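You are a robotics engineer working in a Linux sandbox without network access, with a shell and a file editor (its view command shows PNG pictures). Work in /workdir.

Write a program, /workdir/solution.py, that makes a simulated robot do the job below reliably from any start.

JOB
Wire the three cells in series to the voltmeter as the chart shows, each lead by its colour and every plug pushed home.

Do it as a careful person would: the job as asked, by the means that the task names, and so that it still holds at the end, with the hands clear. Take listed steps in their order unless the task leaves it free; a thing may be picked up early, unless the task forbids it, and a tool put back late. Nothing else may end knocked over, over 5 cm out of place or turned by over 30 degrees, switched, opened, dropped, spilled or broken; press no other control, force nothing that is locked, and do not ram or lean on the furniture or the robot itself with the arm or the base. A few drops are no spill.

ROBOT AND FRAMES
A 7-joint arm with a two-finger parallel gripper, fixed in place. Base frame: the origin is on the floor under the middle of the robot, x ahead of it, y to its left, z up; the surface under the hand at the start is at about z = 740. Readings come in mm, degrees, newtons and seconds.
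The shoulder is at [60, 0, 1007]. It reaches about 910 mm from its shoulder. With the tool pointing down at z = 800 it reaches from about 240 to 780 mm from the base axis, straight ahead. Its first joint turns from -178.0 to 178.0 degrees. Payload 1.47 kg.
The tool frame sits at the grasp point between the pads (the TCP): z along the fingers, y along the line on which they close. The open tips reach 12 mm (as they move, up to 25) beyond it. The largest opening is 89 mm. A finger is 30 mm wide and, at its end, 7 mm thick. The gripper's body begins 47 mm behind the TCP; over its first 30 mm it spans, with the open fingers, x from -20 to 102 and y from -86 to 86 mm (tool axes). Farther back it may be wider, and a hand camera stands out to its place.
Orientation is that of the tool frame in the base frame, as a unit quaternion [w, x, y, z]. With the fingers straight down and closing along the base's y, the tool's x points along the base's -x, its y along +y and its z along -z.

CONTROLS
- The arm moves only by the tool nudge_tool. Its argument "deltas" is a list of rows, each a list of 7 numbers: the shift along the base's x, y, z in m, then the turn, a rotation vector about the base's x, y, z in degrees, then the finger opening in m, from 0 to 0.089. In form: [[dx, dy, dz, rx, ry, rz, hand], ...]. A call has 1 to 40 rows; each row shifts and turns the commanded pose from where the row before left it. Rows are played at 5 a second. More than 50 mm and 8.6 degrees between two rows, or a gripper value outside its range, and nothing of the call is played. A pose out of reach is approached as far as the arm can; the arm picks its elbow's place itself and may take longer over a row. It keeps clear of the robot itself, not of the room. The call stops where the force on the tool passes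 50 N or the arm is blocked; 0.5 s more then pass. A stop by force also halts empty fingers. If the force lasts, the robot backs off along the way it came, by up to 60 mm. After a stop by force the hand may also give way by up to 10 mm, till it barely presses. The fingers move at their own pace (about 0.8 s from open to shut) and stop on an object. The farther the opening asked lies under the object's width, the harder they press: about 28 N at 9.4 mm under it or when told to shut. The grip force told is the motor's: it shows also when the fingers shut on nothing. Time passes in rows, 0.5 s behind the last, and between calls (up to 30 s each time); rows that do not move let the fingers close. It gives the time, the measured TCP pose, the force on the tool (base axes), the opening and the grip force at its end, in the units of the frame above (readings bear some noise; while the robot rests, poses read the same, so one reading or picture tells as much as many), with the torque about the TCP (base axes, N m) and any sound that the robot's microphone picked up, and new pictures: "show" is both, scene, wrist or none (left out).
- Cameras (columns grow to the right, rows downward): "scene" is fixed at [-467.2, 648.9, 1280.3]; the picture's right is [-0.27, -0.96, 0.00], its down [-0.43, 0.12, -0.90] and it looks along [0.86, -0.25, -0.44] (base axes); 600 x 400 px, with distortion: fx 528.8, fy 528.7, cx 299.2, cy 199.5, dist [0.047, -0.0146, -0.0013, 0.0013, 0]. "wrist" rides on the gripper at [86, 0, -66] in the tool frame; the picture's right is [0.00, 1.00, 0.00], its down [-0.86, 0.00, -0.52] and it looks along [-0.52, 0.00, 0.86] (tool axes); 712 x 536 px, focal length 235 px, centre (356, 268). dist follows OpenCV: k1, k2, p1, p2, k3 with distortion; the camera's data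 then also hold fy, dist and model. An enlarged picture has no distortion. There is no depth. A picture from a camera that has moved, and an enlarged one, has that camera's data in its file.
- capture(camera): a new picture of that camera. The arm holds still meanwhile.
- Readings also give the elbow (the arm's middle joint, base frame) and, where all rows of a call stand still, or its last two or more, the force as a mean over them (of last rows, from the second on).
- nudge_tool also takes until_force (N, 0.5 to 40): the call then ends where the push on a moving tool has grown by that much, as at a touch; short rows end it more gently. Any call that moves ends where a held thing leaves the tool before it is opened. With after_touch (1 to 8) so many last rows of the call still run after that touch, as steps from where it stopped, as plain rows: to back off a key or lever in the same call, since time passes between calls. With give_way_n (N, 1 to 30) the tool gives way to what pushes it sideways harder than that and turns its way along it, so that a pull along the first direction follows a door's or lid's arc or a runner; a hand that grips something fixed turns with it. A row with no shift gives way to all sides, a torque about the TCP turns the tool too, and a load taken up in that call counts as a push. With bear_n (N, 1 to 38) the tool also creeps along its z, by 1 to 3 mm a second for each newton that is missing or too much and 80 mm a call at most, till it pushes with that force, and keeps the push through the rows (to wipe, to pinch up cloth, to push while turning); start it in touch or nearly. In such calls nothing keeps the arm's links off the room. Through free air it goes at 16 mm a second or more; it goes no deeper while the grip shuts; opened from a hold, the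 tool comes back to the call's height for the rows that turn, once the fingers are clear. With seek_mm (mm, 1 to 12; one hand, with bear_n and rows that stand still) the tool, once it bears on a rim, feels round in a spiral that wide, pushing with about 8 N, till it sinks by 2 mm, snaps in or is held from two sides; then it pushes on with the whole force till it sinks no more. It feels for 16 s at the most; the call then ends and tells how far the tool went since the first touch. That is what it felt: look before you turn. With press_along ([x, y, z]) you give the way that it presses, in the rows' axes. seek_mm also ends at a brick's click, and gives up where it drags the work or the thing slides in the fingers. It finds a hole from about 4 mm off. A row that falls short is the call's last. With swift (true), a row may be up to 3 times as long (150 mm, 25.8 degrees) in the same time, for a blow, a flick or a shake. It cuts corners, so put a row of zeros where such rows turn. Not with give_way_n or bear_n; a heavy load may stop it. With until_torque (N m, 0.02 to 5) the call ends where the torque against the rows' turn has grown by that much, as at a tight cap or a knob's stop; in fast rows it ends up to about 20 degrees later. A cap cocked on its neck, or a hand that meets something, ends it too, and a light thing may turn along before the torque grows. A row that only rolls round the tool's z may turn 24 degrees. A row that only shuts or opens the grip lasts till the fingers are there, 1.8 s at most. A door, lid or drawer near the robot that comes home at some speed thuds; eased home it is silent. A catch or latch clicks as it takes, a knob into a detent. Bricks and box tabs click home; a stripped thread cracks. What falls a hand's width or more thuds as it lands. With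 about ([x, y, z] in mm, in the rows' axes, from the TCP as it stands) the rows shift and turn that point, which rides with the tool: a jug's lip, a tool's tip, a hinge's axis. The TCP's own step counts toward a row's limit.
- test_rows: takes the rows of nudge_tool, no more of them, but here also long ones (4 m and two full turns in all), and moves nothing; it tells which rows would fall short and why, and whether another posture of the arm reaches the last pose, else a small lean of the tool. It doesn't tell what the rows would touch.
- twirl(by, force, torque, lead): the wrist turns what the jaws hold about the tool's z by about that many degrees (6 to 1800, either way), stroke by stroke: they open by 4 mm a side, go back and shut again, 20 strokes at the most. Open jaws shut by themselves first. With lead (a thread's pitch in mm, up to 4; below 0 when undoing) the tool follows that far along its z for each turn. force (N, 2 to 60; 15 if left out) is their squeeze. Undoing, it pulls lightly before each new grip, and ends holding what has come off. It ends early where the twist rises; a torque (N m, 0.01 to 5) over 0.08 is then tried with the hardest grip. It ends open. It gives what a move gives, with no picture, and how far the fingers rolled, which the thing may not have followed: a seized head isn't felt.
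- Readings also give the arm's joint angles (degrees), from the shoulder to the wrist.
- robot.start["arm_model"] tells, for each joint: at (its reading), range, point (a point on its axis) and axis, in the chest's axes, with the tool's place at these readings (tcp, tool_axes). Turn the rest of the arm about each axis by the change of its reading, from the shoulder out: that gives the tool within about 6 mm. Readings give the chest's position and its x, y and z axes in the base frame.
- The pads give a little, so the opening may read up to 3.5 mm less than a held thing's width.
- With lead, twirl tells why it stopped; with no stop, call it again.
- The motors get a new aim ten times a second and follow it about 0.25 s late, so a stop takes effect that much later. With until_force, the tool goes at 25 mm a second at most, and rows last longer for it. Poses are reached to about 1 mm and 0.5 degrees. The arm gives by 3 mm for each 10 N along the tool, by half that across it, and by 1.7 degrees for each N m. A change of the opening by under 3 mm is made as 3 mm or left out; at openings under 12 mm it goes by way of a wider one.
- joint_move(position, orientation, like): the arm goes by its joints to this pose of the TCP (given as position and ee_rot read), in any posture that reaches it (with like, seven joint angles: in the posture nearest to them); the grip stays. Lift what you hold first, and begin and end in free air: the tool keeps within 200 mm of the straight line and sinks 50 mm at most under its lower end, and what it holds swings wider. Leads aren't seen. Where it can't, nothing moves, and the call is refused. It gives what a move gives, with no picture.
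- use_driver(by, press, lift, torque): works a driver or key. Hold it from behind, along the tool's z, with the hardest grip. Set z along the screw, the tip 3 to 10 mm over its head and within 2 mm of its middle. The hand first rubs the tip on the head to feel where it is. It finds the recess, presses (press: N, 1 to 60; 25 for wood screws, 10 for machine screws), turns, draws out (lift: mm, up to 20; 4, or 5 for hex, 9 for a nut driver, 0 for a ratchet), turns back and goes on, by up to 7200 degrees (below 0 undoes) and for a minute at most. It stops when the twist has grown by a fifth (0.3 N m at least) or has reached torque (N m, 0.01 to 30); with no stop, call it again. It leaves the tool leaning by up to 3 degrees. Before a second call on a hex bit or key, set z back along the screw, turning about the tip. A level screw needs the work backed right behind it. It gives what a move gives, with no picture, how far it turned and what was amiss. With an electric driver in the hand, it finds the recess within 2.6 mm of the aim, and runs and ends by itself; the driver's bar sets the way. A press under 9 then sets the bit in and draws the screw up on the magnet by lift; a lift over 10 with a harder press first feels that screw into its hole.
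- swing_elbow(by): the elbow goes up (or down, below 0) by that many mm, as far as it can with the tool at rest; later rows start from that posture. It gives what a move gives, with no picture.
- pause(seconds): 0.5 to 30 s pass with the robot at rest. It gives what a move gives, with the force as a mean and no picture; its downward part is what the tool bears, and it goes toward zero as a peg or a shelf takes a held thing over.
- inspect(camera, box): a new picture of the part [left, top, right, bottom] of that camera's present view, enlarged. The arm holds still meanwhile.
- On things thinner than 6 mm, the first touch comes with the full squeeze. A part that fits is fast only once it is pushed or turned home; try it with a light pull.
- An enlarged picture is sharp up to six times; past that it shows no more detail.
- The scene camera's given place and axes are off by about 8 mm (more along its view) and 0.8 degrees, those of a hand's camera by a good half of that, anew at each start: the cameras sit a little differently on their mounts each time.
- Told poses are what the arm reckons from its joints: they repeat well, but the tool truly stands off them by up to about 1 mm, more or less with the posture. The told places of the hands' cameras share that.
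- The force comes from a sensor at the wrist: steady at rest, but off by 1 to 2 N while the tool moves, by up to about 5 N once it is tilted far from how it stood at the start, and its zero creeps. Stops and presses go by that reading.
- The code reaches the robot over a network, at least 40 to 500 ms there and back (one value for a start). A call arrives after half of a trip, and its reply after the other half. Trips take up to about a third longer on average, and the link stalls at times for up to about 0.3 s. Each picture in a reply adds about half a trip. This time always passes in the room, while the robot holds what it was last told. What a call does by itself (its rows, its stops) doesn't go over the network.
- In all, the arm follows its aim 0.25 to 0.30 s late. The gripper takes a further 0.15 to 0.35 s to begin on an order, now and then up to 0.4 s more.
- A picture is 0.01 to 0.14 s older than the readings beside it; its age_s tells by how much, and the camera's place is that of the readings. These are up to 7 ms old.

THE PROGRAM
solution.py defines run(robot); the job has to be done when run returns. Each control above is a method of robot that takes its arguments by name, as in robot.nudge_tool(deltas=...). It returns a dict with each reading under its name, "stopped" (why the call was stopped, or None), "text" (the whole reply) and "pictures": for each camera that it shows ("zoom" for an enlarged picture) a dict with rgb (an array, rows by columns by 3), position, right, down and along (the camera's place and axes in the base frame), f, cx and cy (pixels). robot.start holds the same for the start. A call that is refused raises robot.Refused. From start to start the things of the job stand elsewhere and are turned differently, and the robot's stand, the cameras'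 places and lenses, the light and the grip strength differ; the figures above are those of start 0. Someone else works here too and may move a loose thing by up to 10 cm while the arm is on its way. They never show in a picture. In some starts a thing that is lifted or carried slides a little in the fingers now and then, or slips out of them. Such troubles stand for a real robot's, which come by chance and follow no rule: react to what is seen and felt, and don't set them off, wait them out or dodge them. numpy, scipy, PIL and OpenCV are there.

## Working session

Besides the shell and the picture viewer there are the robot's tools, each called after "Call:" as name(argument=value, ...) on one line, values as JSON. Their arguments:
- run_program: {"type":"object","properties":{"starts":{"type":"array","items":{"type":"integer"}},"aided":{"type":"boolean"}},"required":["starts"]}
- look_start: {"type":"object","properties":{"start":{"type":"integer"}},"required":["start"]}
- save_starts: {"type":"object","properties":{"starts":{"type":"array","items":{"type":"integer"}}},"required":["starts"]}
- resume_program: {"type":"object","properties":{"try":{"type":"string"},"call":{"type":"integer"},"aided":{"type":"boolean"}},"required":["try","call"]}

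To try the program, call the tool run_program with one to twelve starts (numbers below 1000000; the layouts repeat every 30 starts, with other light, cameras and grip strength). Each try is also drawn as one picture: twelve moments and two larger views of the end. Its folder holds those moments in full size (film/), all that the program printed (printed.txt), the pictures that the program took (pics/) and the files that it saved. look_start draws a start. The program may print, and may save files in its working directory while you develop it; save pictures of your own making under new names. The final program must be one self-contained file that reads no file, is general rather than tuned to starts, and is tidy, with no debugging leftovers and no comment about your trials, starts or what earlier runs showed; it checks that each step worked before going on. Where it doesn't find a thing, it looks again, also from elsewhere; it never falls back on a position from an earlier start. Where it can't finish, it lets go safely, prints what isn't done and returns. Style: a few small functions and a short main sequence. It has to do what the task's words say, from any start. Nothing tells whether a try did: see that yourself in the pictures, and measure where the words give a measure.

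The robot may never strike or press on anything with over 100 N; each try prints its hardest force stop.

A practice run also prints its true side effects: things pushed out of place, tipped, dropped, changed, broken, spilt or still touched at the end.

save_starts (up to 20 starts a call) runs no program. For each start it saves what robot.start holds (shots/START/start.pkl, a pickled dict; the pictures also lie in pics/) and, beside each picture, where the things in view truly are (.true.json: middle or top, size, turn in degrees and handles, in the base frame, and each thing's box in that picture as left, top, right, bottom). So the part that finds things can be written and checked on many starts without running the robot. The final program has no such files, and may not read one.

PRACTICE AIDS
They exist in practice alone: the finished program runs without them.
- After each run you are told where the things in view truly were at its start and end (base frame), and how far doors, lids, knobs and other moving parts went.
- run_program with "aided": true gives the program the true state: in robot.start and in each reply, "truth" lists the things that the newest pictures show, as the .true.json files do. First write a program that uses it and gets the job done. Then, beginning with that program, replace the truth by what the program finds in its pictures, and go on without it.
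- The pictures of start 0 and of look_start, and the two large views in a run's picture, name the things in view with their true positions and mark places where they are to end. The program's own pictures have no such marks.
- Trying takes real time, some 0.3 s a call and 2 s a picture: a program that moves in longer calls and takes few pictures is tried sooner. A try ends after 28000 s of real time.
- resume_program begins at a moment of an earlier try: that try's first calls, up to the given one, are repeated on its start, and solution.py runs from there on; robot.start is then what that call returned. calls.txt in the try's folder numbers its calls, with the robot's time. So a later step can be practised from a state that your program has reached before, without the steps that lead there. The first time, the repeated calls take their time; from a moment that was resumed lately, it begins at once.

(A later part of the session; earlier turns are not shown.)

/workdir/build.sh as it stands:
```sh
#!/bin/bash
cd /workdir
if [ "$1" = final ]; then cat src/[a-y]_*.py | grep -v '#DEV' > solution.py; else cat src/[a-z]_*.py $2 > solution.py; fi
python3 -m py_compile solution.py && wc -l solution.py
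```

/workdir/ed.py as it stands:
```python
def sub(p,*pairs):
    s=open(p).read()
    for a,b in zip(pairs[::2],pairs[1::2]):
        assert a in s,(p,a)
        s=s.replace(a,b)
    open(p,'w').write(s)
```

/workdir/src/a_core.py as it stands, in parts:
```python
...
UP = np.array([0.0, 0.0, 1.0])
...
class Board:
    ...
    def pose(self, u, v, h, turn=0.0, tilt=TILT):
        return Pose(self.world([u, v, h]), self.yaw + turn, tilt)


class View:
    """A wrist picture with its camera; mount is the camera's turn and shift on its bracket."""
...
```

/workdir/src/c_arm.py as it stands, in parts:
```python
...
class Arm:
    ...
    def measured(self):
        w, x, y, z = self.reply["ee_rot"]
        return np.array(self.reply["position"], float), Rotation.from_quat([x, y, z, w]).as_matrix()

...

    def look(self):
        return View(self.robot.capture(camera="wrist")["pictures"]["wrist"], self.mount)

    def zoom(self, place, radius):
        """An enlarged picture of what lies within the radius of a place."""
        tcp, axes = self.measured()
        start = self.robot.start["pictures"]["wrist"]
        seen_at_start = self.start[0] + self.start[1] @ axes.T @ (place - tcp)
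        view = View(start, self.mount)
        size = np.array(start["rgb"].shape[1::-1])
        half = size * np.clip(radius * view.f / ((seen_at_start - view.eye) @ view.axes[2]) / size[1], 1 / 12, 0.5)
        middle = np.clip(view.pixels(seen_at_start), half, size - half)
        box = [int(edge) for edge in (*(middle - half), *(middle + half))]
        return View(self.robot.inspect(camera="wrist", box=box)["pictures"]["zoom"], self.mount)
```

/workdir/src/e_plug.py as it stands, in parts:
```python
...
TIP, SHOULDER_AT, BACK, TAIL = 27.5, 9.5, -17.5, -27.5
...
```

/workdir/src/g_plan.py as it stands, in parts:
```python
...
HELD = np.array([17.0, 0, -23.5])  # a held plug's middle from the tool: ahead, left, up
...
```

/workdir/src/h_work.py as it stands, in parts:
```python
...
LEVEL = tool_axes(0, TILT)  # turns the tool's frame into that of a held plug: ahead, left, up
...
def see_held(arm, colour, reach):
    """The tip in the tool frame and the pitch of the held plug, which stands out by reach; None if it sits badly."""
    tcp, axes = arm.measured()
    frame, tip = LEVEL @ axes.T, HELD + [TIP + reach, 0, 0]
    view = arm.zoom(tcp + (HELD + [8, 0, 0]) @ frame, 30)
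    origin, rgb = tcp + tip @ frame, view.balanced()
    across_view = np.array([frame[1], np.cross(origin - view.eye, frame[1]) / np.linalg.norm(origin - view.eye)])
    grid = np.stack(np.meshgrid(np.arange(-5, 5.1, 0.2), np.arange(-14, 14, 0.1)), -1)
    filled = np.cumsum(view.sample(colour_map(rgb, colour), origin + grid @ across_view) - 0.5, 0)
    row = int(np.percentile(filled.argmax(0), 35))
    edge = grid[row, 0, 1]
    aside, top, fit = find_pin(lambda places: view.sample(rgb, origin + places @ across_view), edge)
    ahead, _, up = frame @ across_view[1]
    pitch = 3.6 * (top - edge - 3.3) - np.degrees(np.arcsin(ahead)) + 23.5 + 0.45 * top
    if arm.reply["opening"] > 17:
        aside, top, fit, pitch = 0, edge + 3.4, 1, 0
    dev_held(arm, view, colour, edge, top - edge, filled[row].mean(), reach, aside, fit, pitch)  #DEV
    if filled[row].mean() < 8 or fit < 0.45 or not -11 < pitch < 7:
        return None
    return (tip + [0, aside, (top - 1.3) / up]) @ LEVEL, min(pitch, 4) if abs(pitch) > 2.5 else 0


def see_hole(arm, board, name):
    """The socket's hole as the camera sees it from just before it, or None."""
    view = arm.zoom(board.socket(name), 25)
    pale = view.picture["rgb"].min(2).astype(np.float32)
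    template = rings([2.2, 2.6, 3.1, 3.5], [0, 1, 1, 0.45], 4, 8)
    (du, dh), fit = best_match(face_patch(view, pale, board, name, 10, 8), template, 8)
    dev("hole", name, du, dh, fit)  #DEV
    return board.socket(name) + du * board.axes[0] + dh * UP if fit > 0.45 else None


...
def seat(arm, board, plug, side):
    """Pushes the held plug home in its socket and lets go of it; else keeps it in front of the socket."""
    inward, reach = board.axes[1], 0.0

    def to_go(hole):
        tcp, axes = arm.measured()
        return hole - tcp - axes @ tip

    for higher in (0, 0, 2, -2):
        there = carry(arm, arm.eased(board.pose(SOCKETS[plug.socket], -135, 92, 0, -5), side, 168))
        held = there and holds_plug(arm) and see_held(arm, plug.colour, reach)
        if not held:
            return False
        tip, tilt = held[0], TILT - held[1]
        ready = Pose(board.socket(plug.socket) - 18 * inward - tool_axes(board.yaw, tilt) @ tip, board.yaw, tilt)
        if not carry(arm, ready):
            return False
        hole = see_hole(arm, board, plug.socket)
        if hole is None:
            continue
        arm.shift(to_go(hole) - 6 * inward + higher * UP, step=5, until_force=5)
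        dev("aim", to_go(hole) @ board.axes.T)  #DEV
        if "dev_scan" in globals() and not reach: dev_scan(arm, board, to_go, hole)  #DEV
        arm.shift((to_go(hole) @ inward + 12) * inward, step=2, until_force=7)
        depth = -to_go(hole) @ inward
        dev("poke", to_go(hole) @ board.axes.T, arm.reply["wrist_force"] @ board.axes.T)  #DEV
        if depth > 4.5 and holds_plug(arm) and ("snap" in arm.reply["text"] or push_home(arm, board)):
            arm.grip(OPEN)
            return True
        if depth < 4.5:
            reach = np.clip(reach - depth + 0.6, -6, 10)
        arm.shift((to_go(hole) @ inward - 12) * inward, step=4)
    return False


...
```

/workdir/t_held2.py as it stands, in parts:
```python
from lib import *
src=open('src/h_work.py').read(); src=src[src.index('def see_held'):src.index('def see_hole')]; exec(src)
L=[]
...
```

View /workdir/v/a.png

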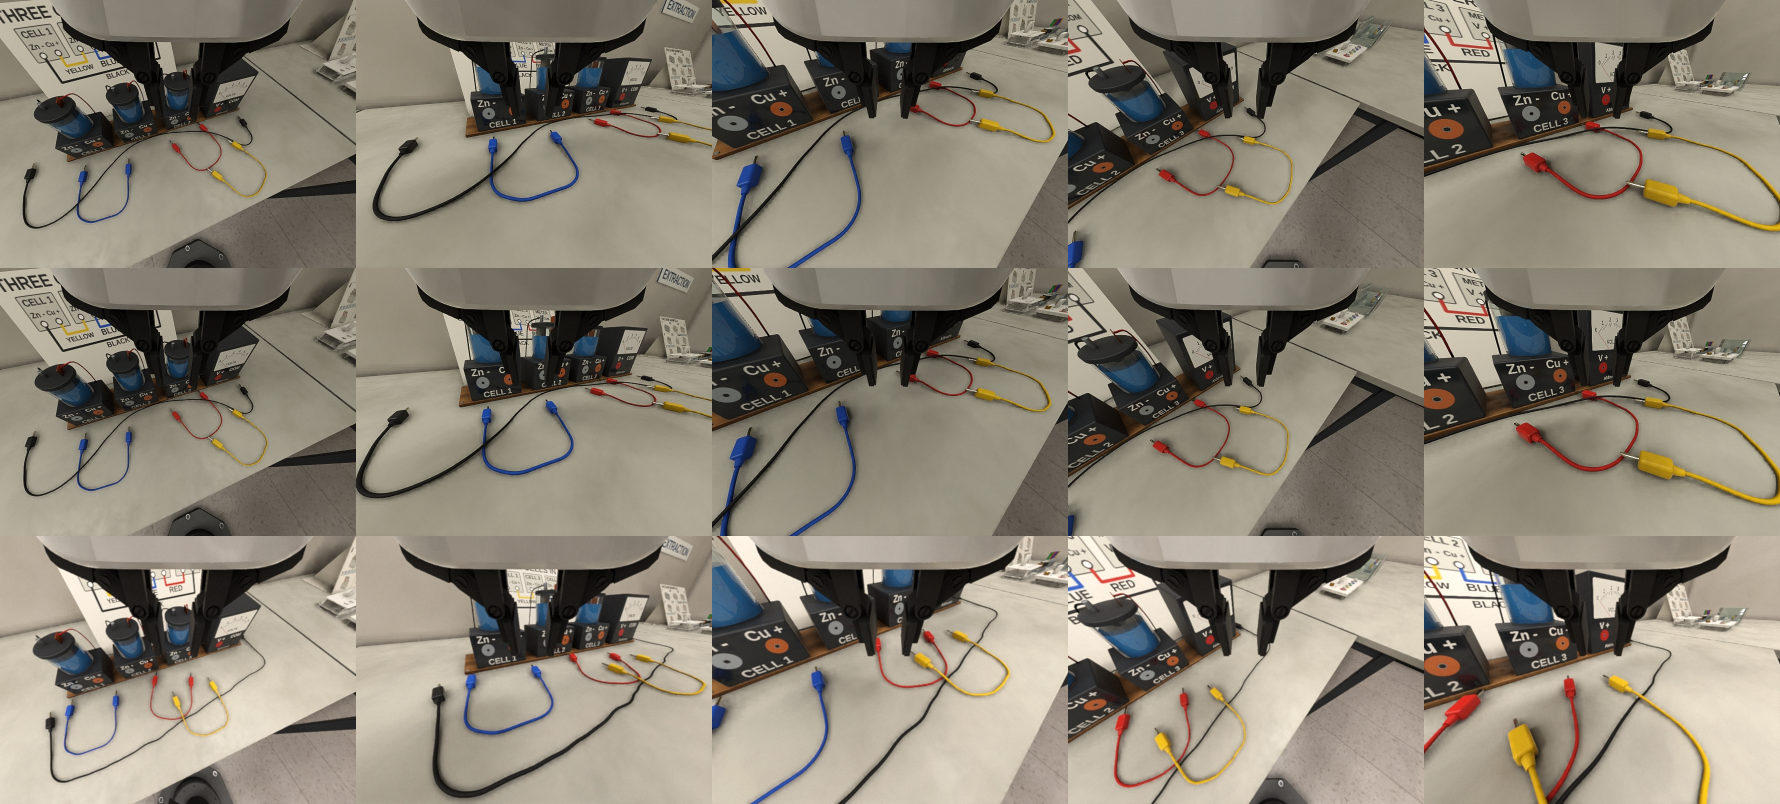

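```bash
cd /workdir && python3 - <<'E'
from ed import sub
sub('src/c_arm.py','''    def look(self):
        return View(''','''    def settle(self):
        self.reply = self.robot.pause(seconds=0.5)

    def look(self):
        self.settle()
        return View(''','''        tcp, axes = self.measured()
        start = self.robot.start''','''        self.settle()
        tcp, axes = self.measured()
        start = self.robot.start''')
sub('src/d_cal.py','''    tcp, axes = arm.measured()
    middle = tcp + 24 * axes[:, 2]
    view = arm.zoom(middle, 38)
''','''    view = arm.zoom(arm.pose.place + 24 * arm.axes[:, 2], 38)
    tcp, axes = arm.measured()
    middle = tcp + 24 * axes[:, 2]
''')
sub('src/h_work.py','''    tcp, axes = arm.measured()
    frame, tip = LEVEL @ axes.T, HELD + [TIP + reach, 0, 0]
    view = arm.zoom(tcp + (HELD + [8, 0, 0]) @ frame, 30)
''','''    view = arm.zoom(arm.pose.place + (HELD + [8, 0, 0]) @ LEVEL @ arm.axes.T, 30)
    tcp, axes = arm.measured()
    frame, tip = LEVEL @ axes.T, HELD + [TIP + reach, 0, 0]
''','''    """The socket's hole as the camera sees it from just before it, or None."""''',
'''    """The socket's hole as seen from just before it, or None. Its rim stands out a little, and so shows too low."""''',
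'du * board.axes[0] + dh * UP if fit > 0.45','du * board.axes[0] + (dh + 0.6) * UP if fit > 0.45',
'for higher in (0, 0, 2, -2):','for higher in (0, 0.8, -0.8, 1.8):',
'step=2, until_force=7)\n        depth','step=2, until_force=10)\n        depth',
'np.clip(reach - depth + 0.6, -6, 10)','np.clip(reach - depth, -3, 10)')
E
./build.sh dev
```

```text
1180 solution.py
```

Call:
run_program(starts=[61,63,66,44,49,54,56,58,59,78,85,87])

```text
start 61: the program ran to its end; ended at 759 s after 257 calls; force stops 0; side effects: none; picture: runs/027_start61/film.png
truly, at the start (base frame, mm): yellow test lead middle [453.0, 289.0, 744.0]; yellow banana plug middle [472.0, 388.0, 747.0], turned -46.0 degrees; yellow banana plug middle [552.0, 301.0, 747.0], turned -47.0 degrees; blue test lead middle [228.0, 487.0, 743.0]; blue banana plug middle [273.0, 575.0, 747.0], turned -65.0 degrees; blue banana plug middle [328.0, 470.0, 747.0], turned -64.0 degrees; red test lead middle [485.0, 274.0, 743.0]; red banana plug middle [503.0, 373.0, 747.0], turned -47.0 degrees; red banana plug middle [585.0, 286.0, 747.0], turned -46.0 degrees; black test lead middle [398.0, 297.0, 742.0]; black banana plug middle [253.0, 615.0, 747.0], turned -44.0 degrees; black banana plug middle [730.0, 161.0, 747.0], turned -46.0 degrees
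truly, at the end (base frame, mm): yellow test lead middle [355.0, 485.0, 763.0]; yellow banana plug middle [380.0, 568.0, 786.0], turned -45.0 degrees; yellow banana plug middle [441.0, 507.0, 786.0], turned -45.0 degrees; blue test lead middle [454.0, 385.0, 764.0]; blue banana plug middle [479.0, 469.0, 786.0], turned -45.0 degrees; blue banana plug middle [540.0, 408.0, 786.0], turned -45.0 degrees; red test lead middle [558.0, 281.0, 765.0]; red banana plug middle [578.0, 370.0, 786.0], turned -45.0 degrees; red banana plug middle [650.0, 299.0, 786.0], turned -45.0 degrees; black test lead middle [398.0, 307.0, 751.0]; black banana plug middle [342.0, 606.0, 786.0], turned -45.0 degrees; black banana plug middle [688.0, 260.0, 786.0], turned -45.0 degrees; wiring chart middle [719.0, 570.0, 873.0], turned -42.0 degrees
rounds 9 0.2 0.0 0.0 0.0 0.0 0.0 0.0 0.0
All eight plugs are home.

start 63: the program ran to its end; ended at 1194 s after 517 calls; force stops 0; side effects: none; picture: runs/027_start63/film.png
truly, at the start (base frame, mm): yellow test lead middle [524.0, 95.0, 743.0]; yellow banana plug middle [488.0, 189.0, 747.0], turned -16.0 degrees; yellow banana plug middle [604.0, 157.0, 747.0], turned -16.0 degrees; blue test lead middle [286.0, 275.0, 744.0]; blue banana plug middle [286.0, 375.0, 747.0], turned -37.0 degrees; blue banana plug middle [382.0, 303.0, 747.0], turned -37.0 degrees; red test lead middle [369.0, 282.0, 743.0]; red banana plug middle [424.0, 367.0, 747.0], turned -69.0 degrees; red banana plug middle [466.0, 254.0, 747.0], turned -70.0 degrees; black test lead middle [433.0, 328.0, 742.0]; black banana plug middle [244.0, 631.0, 747.0], turned -36.0 degrees
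truly, at the end (base frame, mm): yellow test lead middle [322.0, 447.0, 763.0]; yellow banana plug middle [345.0, 533.0, 786.0], turned -45.0 degrees; yellow banana plug middle [405.0, 472.0, 786.0], turned -45.0 degrees; blue test lead middle [420.0, 347.0, 765.0]; blue banana plug middle [444.0, 434.0, 786.0], turned -45.0 degrees; blue banana plug middle [504.0, 373.0, 786.0], turned -45.0 degrees; red test lead middle [526.0, 242.0, 764.0]; red banana plug middle [543.0, 335.0, 786.0], turned -128.0 degrees; red banana plug middle [614.0, 263.0, 786.0], turned -45.0 degrees; black test lead middle [405.0, 306.0, 751.0]; black banana plug middle [306.0, 571.0, 786.0], turned -45.0 degrees; black banana plug middle [652.0, 225.0, 786.0], turned -45.0 degrees
rounds 11 0.8 0.2 1.0 1.0 1.5 1.2 2.0 2.0
rounds 11 0.5 0.2 0.8 0.8 1.5 1.5 2.0 2.0
rounds 11 0.5 0.2 1.0 1.0 1.8 1.5
rounds 14 0.8 0.5 1.0 1.0 1.5 1.5 2.0 2.0
rounds 14 0.5 0.2 0.8 0.8 1.2 1.2 1.8 2.0
Not done: no plug is home in V+, COM.

start 66: the program ran to its end; ended at 755 s after 293 calls; force stops 0; side effects: none; picture: runs/027_start66/film.png
truly, at the start (base frame, mm): yellow test lead middle [591.0, 80.0, 744.0]; yellow banana plug middle [557.0, 174.0, 747.0], turned -19.0 degrees; yellow banana plug middle [673.0, 140.0, 747.0], turned -17.0 degrees; blue test lead middle [244.0, 369.0, 746.0]; blue banana plug middle [262.0, 467.0, 747.0], turned -48.0 degrees; blue banana plug middle [346.0, 381.0, 747.0], turned -48.0 degrees; red test lead middle [349.0, 350.0, 743.0]; red banana plug middle [413.0, 427.0, 747.0], turned -76.0 degrees; red banana plug middle [442.0, 310.0, 747.0], turned -76.0 degrees; black test lead middle [417.0, 256.0, 742.0]; black banana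 plug middle [231.0, 559.0, 747.0], turned -36.0 degrees
truly, at the end (base frame, mm): yellow test lead middle [356.0, 413.0, 762.0]; yellow banana plug middle [380.0, 497.0, 786.0], turned -45.0 degrees; yellow banana plug middle [441.0, 437.0, 786.0], turned -45.0 degrees; blue test lead middle [454.0, 313.0, 765.0]; blue banana plug middle [479.0, 398.0, 786.0], turned -45.0 degrees; blue banana plug middle [540.0, 338.0, 786.0], turned -45.0 degrees; red test lead middle [560.0, 208.0, 764.0]; red banana plug middle [578.0, 299.0, 786.0], turned -45.0 degrees; red banana plug middle [649.0, 228.0, 786.0], turned -45.0 degrees; black test lead middle [400.0, 262.0, 751.0]; black banana plug middle [342.0, 536.0, 786.0], turned -45.0 degrees; black banana plug middle [688.0, 190.0, 786.0], turned -45.0 degrees
rounds 10 0.2 0.2 0.0 0.0 0.0 -0.2 0.0 -0.2
All eight plugs are home.

start 44: the program ran to its end; ended at 764 s after 276 calls; force stops 0; side effects: none; picture: runs/027_start44/film.png
truly, at the start (base frame, mm): yellow test lead middle [472.0, 275.0, 744.0]; yellow banana plug middle [453.0, 374.0, 747.0], turned -26.0 degrees; yellow banana plug middle [561.0, 321.0, 747.0], turned -26.0 degrees; blue test lead middle [237.0, 457.0, 743.0]; blue banana plug middle [261.0, 555.0, 747.0], turned -50.0 degrees; blue banana plug middle [338.0, 463.0, 747.0], turned -50.0 degrees; red test lead middle [429.0, 360.0, 743.0]; red banana plug middle [442.0, 460.0, 747.0], turned -44.0 degrees; red banana plug middle [528.0, 376.0, 747.0], turned -44.0 degrees; black test lead middle [421.0, 369.0, 744.0]; black banana plug middle [339.0, 714.0, 747.0], turned -48.0 degrees; black banana plug middle [782.0, 225.0, 747.0], turned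 -48.0 degrees
truly, at the end (base frame, mm): yellow test lead middle [358.0, 483.0, 762.0]; yellow banana plug middle [380.0, 568.0, 786.0], turned -45.0 degrees; yellow banana plug middle [441.0, 507.0, 786.0], turned -45.0 degrees; blue test lead middle [456.0, 383.0, 763.0]; blue banana plug middle [479.0, 469.0, 786.0], turned -45.0 degrees; blue banana plug middle [540.0, 408.0, 786.0], turned -45.0 degrees; red test lead middle [559.0, 282.0, 763.0]; red banana plug middle [578.0, 370.0, 786.0], turned -45.0 degrees; red banana plug middle [649.0, 299.0, 786.0], turned -45.0 degrees; black test lead middle [386.0, 358.0, 746.0]; black banana plug middle [342.0, 606.0, 786.0], turned -45.0 degrees; black banana plug middle [765.0, 226.0, 747.0], turned -75.0 degrees
rounds 9 -0.2 -0.2 -0.2 0.0 0.0 0.0 0.0
Not done: no plug is home in COM.

start 49: the program ran to its end; ended at 753 s after 278 calls; force stops 0; side effects: none; picture: runs/027_start49/film.png
truly, at the start (base frame, mm): yellow test lead middle [462.0, 235.0, 743.0]; yellow banana plug middle [489.0, 332.0, 747.0], turned -52.0 degrees; yellow banana plug middle [563.0, 237.0, 747.0], turned -52.0 degrees; blue test lead middle [251.0, 369.0, 744.0]; blue banana plug middle [265.0, 469.0, 747.0], turned -42.0 degrees; blue banana plug middle [349.0, 386.0, 747.0], turned -42.0 degrees; red test lead middle [354.0, 262.0, 743.0]; red banana plug middle [402.0, 344.0, 747.0], turned -71.0 degrees; red banana plug middle [457.0, 237.0, 747.0], turned -70.0 degrees; black test lead middle [380.0, 216.0, 743.0]; black banana plug middle [245.0, 543.0, 747.0], turned -43.0 degrees; black banana plug middle [714.0, 78.0, 747.0], turned -46.0 degrees
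truly, at the end (base frame, mm): yellow test lead middle [354.0, 414.0, 766.0]; yellow banana plug middle [380.0, 497.0, 786.0], turned -45.0 degrees; yellow banana plug middle [441.0, 437.0, 786.0], turned -45.0 degrees; blue test lead middle [453.0, 318.0, 761.0]; blue banana plug middle [479.0, 398.0, 786.0], turned -45.0 degrees; blue banana plug middle [540.0, 338.0, 786.0], turned -45.0 degrees; red test lead middle [558.0, 211.0, 763.0]; red banana plug middle [578.0, 299.0, 786.0], turned -45.0 degrees; red banana plug middle [649.0, 228.0, 786.0], turned -45.0 degrees; black test lead middle [448.0, 228.0, 753.0]; black banana plug middle [688.0, 190.0, 786.0], turned -45.0 degrees; wiring chart middle [730.0, 500.0, 873.0], turned -39.0 degrees
rounds 10 0.2 0.2 0.0 0.0 0.0 -0.2 0.0 -0.2
All eight plugs are home.

start 54: the program ran to its end; ended at 664 s after 253 calls; force stops 0; side effects: none; picture: runs/027_start54/film.png
truly, at the start (base frame, mm): yellow test lead middle [623.0, 137.0, 743.0]; yellow banana plug middle [612.0, 237.0, 747.0], turned -30.0 degrees; yellow banana plug middle [716.0, 178.0, 747.0], turned -30.0 degrees; blue test lead middle [224.0, 495.0, 743.0]; blue banana plug middle [257.0, 590.0, 747.0], turned -56.0 degrees; blue banana plug middle [325.0, 491.0, 747.0], turned -56.0 degrees; red test lead middle [442.0, 249.0, 743.0]; red banana plug middle [453.0, 349.0, 747.0], turned -43.0 degrees; red banana plug middle [541.0, 267.0, 747.0], turned -43.0 degrees; black test lead middle [435.0, 201.0, 742.0]; black banana plug middle [253.0, 507.0, 747.0], turned -37.0 degrees; black banana plug middle [778.0, 108.0, 747.0], turned -37.0 degrees
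truly, at the end (base frame, mm): yellow test lead middle [322.0, 448.0, 763.0]; yellow banana plug middle [345.0, 533.0, 786.0], turned -45.0 degrees; yellow banana plug middle [406.0, 472.0, 786.0], turned -45.0 degrees; blue test lead middle [421.0, 348.0, 762.0]; blue banana plug middle [444.0, 434.0, 786.0], turned -45.0 degrees; blue banana plug middle [505.0, 373.0, 786.0], turned -45.0 degrees; red test lead middle [523.0, 246.0, 764.0]; red banana plug middle [543.0, 335.0, 786.0], turned -45.0 degrees; red banana plug middle [614.0, 263.0, 786.0], turned -45.0 degrees; black test lead middle [399.0, 261.0, 750.0]; black banana plug middle [306.0, 571.0, 786.0], turned -45.0 degrees; black banana plug middle [652.0, 225.0, 786.0], turned -45.0 degrees
rounds 9 0.0 -0.5 -0.2 -0.2 0.0 0.0 0.2 0.2
All eight plugs are home.

start 56: the program ran to its end; ended at 1105 s after 433 calls; force stops 0; side effects: none; picture: runs/027_start56/film.png
truly, at the start (base frame, mm): yellow test lead middle [488.0, 167.0, 743.0]; yellow banana plug middle [501.0, 267.0, 747.0], turned -45.0 degrees; yellow banana plug middle [587.0, 182.0, 747.0], turned -44.0 degrees; blue test lead middle [130.0, 442.0, 744.0]; blue banana plug middle [180.0, 532.0, 747.0], turned -62.0 degrees; blue banana plug middle [224.0, 425.0, 747.0], turned -61.0 degrees; red test lead middle [283.0, 356.0, 743.0]; red banana plug middle [338.0, 440.0, 747.0], turned -70.0 degrees; red banana plug middle [380.0, 327.0, 747.0], turned -70.0 degrees; black test lead middle [238.0, 282.0, 743.0]; black banana plug middle [150.0, 626.0, 747.0], turned -52.0 degrees; black banana plug middle [543.0, 96.0, 747.0], turned -53.0 degrees
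truly, at the end (base frame, mm): yellow test lead middle [250.0, 449.0, 762.0]; yellow banana plug middle [274.0, 533.0, 786.0], turned -45.0 degrees; yellow banana plug middle [335.0, 472.0, 786.0], turned -45.0 degrees; blue test lead middle [400.0, 373.0, 827.0]; blue banana plug middle [373.0, 433.0, 786.0], turned -45.0 degrees; blue banana plug middle [434.0, 373.0, 786.0], turned -45.0 degrees; red test lead middle [454.0, 244.0, 765.0]; red banana plug middle [472.0, 335.0, 786.0], turned -45.0 degrees; red banana plug middle [543.0, 263.0, 786.0], turned -45.0 degrees; black test lead middle [309.0, 322.0, 751.0]; black banana plug middle [236.0, 571.0, 786.0], turned -45.0 degrees; black banana plug middle [582.0, 225.0, 786.0], turned -45.0 degrees
rounds 19 0.0 -0.2 0.2 -0.2 0.0 0.2 -0.8 -0.8
All eight plugs are home.

start 58: the program ran to its end; ended at 725 s after 257 calls; force stops 0; side effects: none; picture: runs/027_start58/film.png
truly, at the start (base frame, mm): yellow test lead middle [487.0, 95.0, 745.0]; yellow banana plug middle [489.0, 196.0, 747.0], turned -38.0 degrees; yellow banana plug middle [584.0, 121.0, 747.0], turned -38.0 degrees; blue test lead middle [232.0, 324.0, 746.0]; blue banana plug middle [242.0, 423.0, 747.0], turned -42.0 degrees; blue banana plug middle [331.0, 344.0, 747.0], turned -42.0 degrees; red test lead middle [488.0, 190.0, 743.0]; red banana plug middle [484.0, 291.0, 747.0], turned -34.0 degrees; red banana plug middle [583.0, 224.0, 747.0], turned -34.0 degrees; black test lead middle [313.0, 280.0, 742.0]; black banana plug middle [145.0, 594.0, 747.0], turned -40.0 degrees; black banana plug middle [653.0, 173.0, 747.0], turned -40.0 degrees
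truly, at the end (base frame, mm): yellow test lead middle [355.0, 414.0, 763.0]; yellow banana plug middle [380.0, 497.0, 786.0], turned -45.0 degrees; yellow banana plug middle [441.0, 437.0, 786.0], turned -45.0 degrees; blue test lead middle [454.0, 313.0, 765.0]; blue banana plug middle [479.0, 398.0, 786.0], turned -45.0 degrees; blue banana plug middle [540.0, 338.0, 786.0], turned -45.0 degrees; red test lead middle [558.0, 211.0, 764.0]; red banana plug middle [578.0, 299.0, 786.0], turned -45.0 degrees; red banana plug middle [649.0, 228.0, 786.0], turned -45.0 degrees; black test lead middle [364.0, 234.0, 748.0]; black banana plug middle [342.0, 536.0, 786.0], turned -45.0 degrees; black banana plug middle [688.0, 190.0, 786.0], turned -45.0 degrees; wiring chart middle [717.0, 511.0, 873.0], turned -54.0 degrees
rounds 9 -0.2 -0.5 -0.5 -0.2 0.0 0.0 0.8 0.5
All eight plugs are home.

start 59: the program ran to its end; ended at 780 s after 266 calls; force stops 0; side effects: none; picture: runs/027_start59/film.png
truly, at the start (base frame, mm): yellow test lead middle [425.0, 196.0, 743.0]; yellow banana plug middle [440.0, 296.0, 747.0], turned -45.0 degrees; yellow banana plug middle [525.0, 211.0, 747.0], turned -45.0 degrees; blue test lead middle [161.0, 475.0, 743.0]; blue banana plug middle [175.0, 574.0, 747.0], turned -45.0 degrees; blue banana plug middle [260.0, 489.0, 747.0], turned -45.0 degrees; red test lead middle [264.0, 297.0, 746.0]; red banana plug middle [284.0, 392.0, 747.0], turned -50.0 degrees; red banana plug middle [364.0, 311.0, 747.0], turned -47.0 degrees; black test lead middle [290.0, 284.0, 742.0]; black banana plug middle [167.0, 618.0, 747.0], turned -48.0 degrees; black banana plug middle [612.0, 130.0, 747.0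], turned -48.0 degrees
truly, at the end (base frame, mm): yellow test lead middle [250.0, 449.0, 762.0]; yellow banana plug middle [274.0, 533.0, 786.0], turned -45.0 degrees; yellow banana plug middle [335.0, 472.0, 786.0], turned -45.0 degrees; blue test lead middle [348.0, 349.0, 764.0]; blue banana plug middle [373.0, 434.0, 786.0], turned -45.0 degrees; blue banana plug middle [434.0, 373.0, 786.0], turned -45.0 degrees; red test lead middle [452.0, 246.0, 763.0]; red banana plug middle [472.0, 335.0, 786.0], turned -45.0 degrees; red banana plug middle [543.0, 263.0, 786.0], turned -45.0 degrees; black test lead middle [287.0, 276.0, 751.0]; black banana plug middle [236.0, 571.0, 786.0], turned -45.0 degrees; black banana plug middle [582.0, 225.0, 786.0], turned -45.0 degrees
rounds 9 -0.5 -0.5 0.0 0.0 -0.2 -0.2 0.0 0.0
All eight plugs are home.

start 78: the program ran to its end; ended at 708 s after 257 calls; force stops 0; side effects: none; picture: runs/027_start78/film.png
truly, at the start (base frame, mm): yellow test lead middle [399.0, 234.0, 745.0]; yellow banana plug middle [410.0, 336.0, 747.0], turned -41.0 degrees; yellow banana plug middle [496.0, 254.0, 747.0], turned -41.0 degrees; blue test lead middle [279.0, 428.0, 744.0]; blue banana plug middle [274.0, 511.0, 747.0], turned -48.0 degrees; blue banana plug middle [396.0, 456.0, 747.0], turned -52.0 degrees; red test lead middle [327.0, 380.0, 743.0]; red banana plug middle [310.0, 481.0, 747.0], turned -23.0 degrees; red banana plug middle [416.0, 425.0, 747.0], turned -27.0 degrees; black test lead middle [236.0, 343.0, 742.0]; black banana plug middle [44.0, 643.0, 747.0], turned -35.0 degrees; black banana plug middle [583.0, 262.0, 747.0], turned -35.0 degrees
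truly, at the end (base frame, mm): yellow test lead middle [250.0, 520.0, 762.0]; yellow banana plug middle [274.0, 603.0, 786.0], turned -45.0 degrees; yellow banana plug middle [335.0, 543.0, 786.0], turned -45.0 degrees; blue test lead middle [347.0, 420.0, 765.0]; blue banana plug middle [373.0, 504.0, 786.0], turned -45.0 degrees; blue banana plug middle [434.0, 444.0, 786.0], turned -45.0 degrees; red test lead middle [453.0, 317.0, 762.0]; red banana plug middle [472.0, 405.0, 786.0], turned -45.0 degrees; red banana plug middle [543.0, 334.0, 786.0], turned -44.0 degrees; black test lead middle [260.0, 345.0, 749.0]; black banana plug middle [236.0, 642.0, 786.0], turned -45.0 degrees; black banana plug middle [582.0, 296.0, 786.0], turned -45.0 degrees
rounds 9 0.2 0.2 0.0 0.0 0.0 0.0 0.0 0.0
All eight plugs are home.

start 85: the program ran to its end; ended at 698 s after 258 calls; force stops 0; side effects: none; picture: runs/027_start85/film.png
truly, at the start (base frame, mm): yellow test lead middle [493.0, 154.0, 743.0]; yellow banana plug middle [457.0, 248.0, 747.0], turned -16.0 degrees; yellow banana plug middle [573.0, 216.0, 747.0], turned -16.0 degrees; blue test lead middle [272.0, 481.0, 743.0]; blue banana plug middle [304.0, 576.0, 747.0], turned -56.0 degrees; blue banana plug middle [372.0, 477.0, 747.0], turned -56.0 degrees; red test lead middle [502.0, 287.0, 743.0]; red banana plug middle [486.0, 386.0, 747.0], turned -27.0 degrees; red banana plug middle [593.0, 331.0, 747.0], turned -27.0 degrees; black test lead middle [418.0, 443.0, 744.0]; black banana plug middle [250.0, 712.0, 747.0], turned -50.0 degrees; black banana plug middle [677.0, 208.0, 747.0], turned -50.0 degrees
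truly, at the end (base frame, mm): yellow test lead middle [360.0, 478.0, 764.0]; yellow banana plug middle [380.0, 568.0, 786.0], turned -49.0 degrees; yellow banana plug middle [441.0, 507.0, 786.0], turned -45.0 degrees; blue test lead middle [455.0, 384.0, 763.0]; blue banana plug middle [479.0, 469.0, 786.0], turned -45.0 degrees; blue banana plug middle [540.0, 408.0, 786.0], turned -45.0 degrees; red test lead middle [556.0, 279.0, 769.0]; red banana plug middle [578.0, 370.0, 786.0], turned -45.0 degrees; red banana plug middle [649.0, 299.0, 786.0], turned -45.0 degrees; black test lead middle [427.0, 425.0, 752.0]; black banana plug middle [688.0, 260.0, 786.0], turned -45.0 degrees
rounds 9 0.0 -0.2 0.0 0.0 0.2 0.2 0.5 0.5
All eight plugs are home.

start 87: the program ran to its end; ended at 704 s after 269 calls; force stops 0; side effects: none; picture: runs/027_start87/film.png
truly, at the start (base frame, mm): yellow test lead middle [437.0, 153.0, 743.0]; yellow banana plug middle [470.0, 248.0, 747.0], turned -56.0 degrees; yellow banana plug middle [538.0, 149.0, 747.0], turned -56.0 degrees; blue test lead middle [122.0, 422.0, 743.0]; blue banana plug middle [169.0, 511.0, 747.0], turned -64.0 degrees; blue banana plug middle [221.0, 403.0, 747.0], turned -64.0 degrees; red test lead middle [233.0, 336.0, 743.0]; red banana plug middle [303.0, 409.0, 747.0], turned -80.0 degrees; red banana plug middle [323.0, 290.0, 747.0], turned -80.0 degrees; black test lead middle [278.0, 432.0, 743.0]; black banana plug middle [152.0, 752.0, 747.0], turned -54.0 degrees; black banana plug middle [536.0, 215.0, 747.0], turned -54.0 degrees
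truly, at the end (base frame, mm): yellow test lead middle [252.0, 448.0, 762.0]; yellow banana plug middle [274.0, 533.0, 786.0], turned -45.0 degrees; yellow banana plug middle [335.0, 472.0, 786.0], turned -45.0 degrees; blue test lead middle [348.0, 349.0, 765.0]; blue banana plug middle [373.0, 434.0, 786.0], turned -45.0 degrees; blue banana plug middle [434.0, 373.0, 786.0], turned -45.0 degrees; red test lead middle [452.0, 246.0, 763.0]; red banana plug middle [472.0, 335.0, 786.0], turned -45.0 degrees; red banana plug middle [543.0, 263.0, 786.0], turned -45.0 degrees; black test lead middle [305.0, 361.0, 752.0]; black banana plug middle [236.0, 571.0, 786.0], turned -45.0 degrees; black banana plug middle [582.0, 225.0, 786.0], turned -45.0 degrees
rounds 9 0.0 -0.2 0.0 0.0 0.2 0.0 0.0 0.0
All eight plugs are home.
```

```bash
cd /workdir; ls; ls tries 2>/dev/null | tail -30; cat ov.sh lg.sh; wc -l src/*
```

```text
__pycache__
base.py
boards.pkl
build.sh
cal.pkl
col.py
cov.pkl
cov_old.pkl
ed.py
lay.py
lg.sh
lib.py
mont.py
old
ov.sh
pics
probe.py
runs
sheet.py
shots
side.py
solution.py
src
src_old
start0
t_all.py
t_b3.py
t_b4.py
t_blk.py
t_blk2.py
t_board.py
t_box.py
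t_cal.py
t_cal2.py
t_cov.py
t_cov0.py
t_hb.py
t_held.py
t_held0.py
t_held2.py
t_held3.py
t_hov.py
t_ik.py
t_lay.py
t_park.py
t_plan.py
t_plug.py
t_plug0.py
t_reach.py
t_st.py
t_str.py
t_sur.py
t_sv.py
t_top.py
t_x.py
t_y.py
t_z.py
tri.py
v
zs.py
#!/bin/bash
# overview: tasks with the abnormal events
W=${W:-150} ./lg.sh $1 $2 $3 | grep -E "SURVEY|TASK|HANG|SPREAD|LAY|HEARD|SHORT|force on|again|REFUSED$X" | sed -e '/SURVEY/s/ 0\.[0-9][0-9]//g' -e 's/SURVEY//' -e 's/ cost / c/' -e 's/ grip / g/' -e 's/TASK //' | awk '{$2=""; print}'
#!/bin/bash
# compact log view: lg.sh run_start [from] [to]
awk -v a=${2:-0} -v b=${3:-99999} '$1>=a && $1<=b' runs/$1/log.txt | grep -v "HEARD \['heard: snap'\]" | sed -e 's/the force on the tool changed by as much as was asked; the commanded po[a-z]*/TOUCH/' -e 's/stopped in row/row/' -e 's/  */ /g' -e 's/\[ /[/g' | cut -c1-${W:-210}
   98 src/a_core.py
   36 src/b_board.py
  146 src/c_arm.py
   97 src/d_cal.py
   77 src/e_plug.py
  109 src/f_survey.py
  213 src/g_plan.py
  298 src/h_work.py
  106 src/z_dev.py
 1180 total
```

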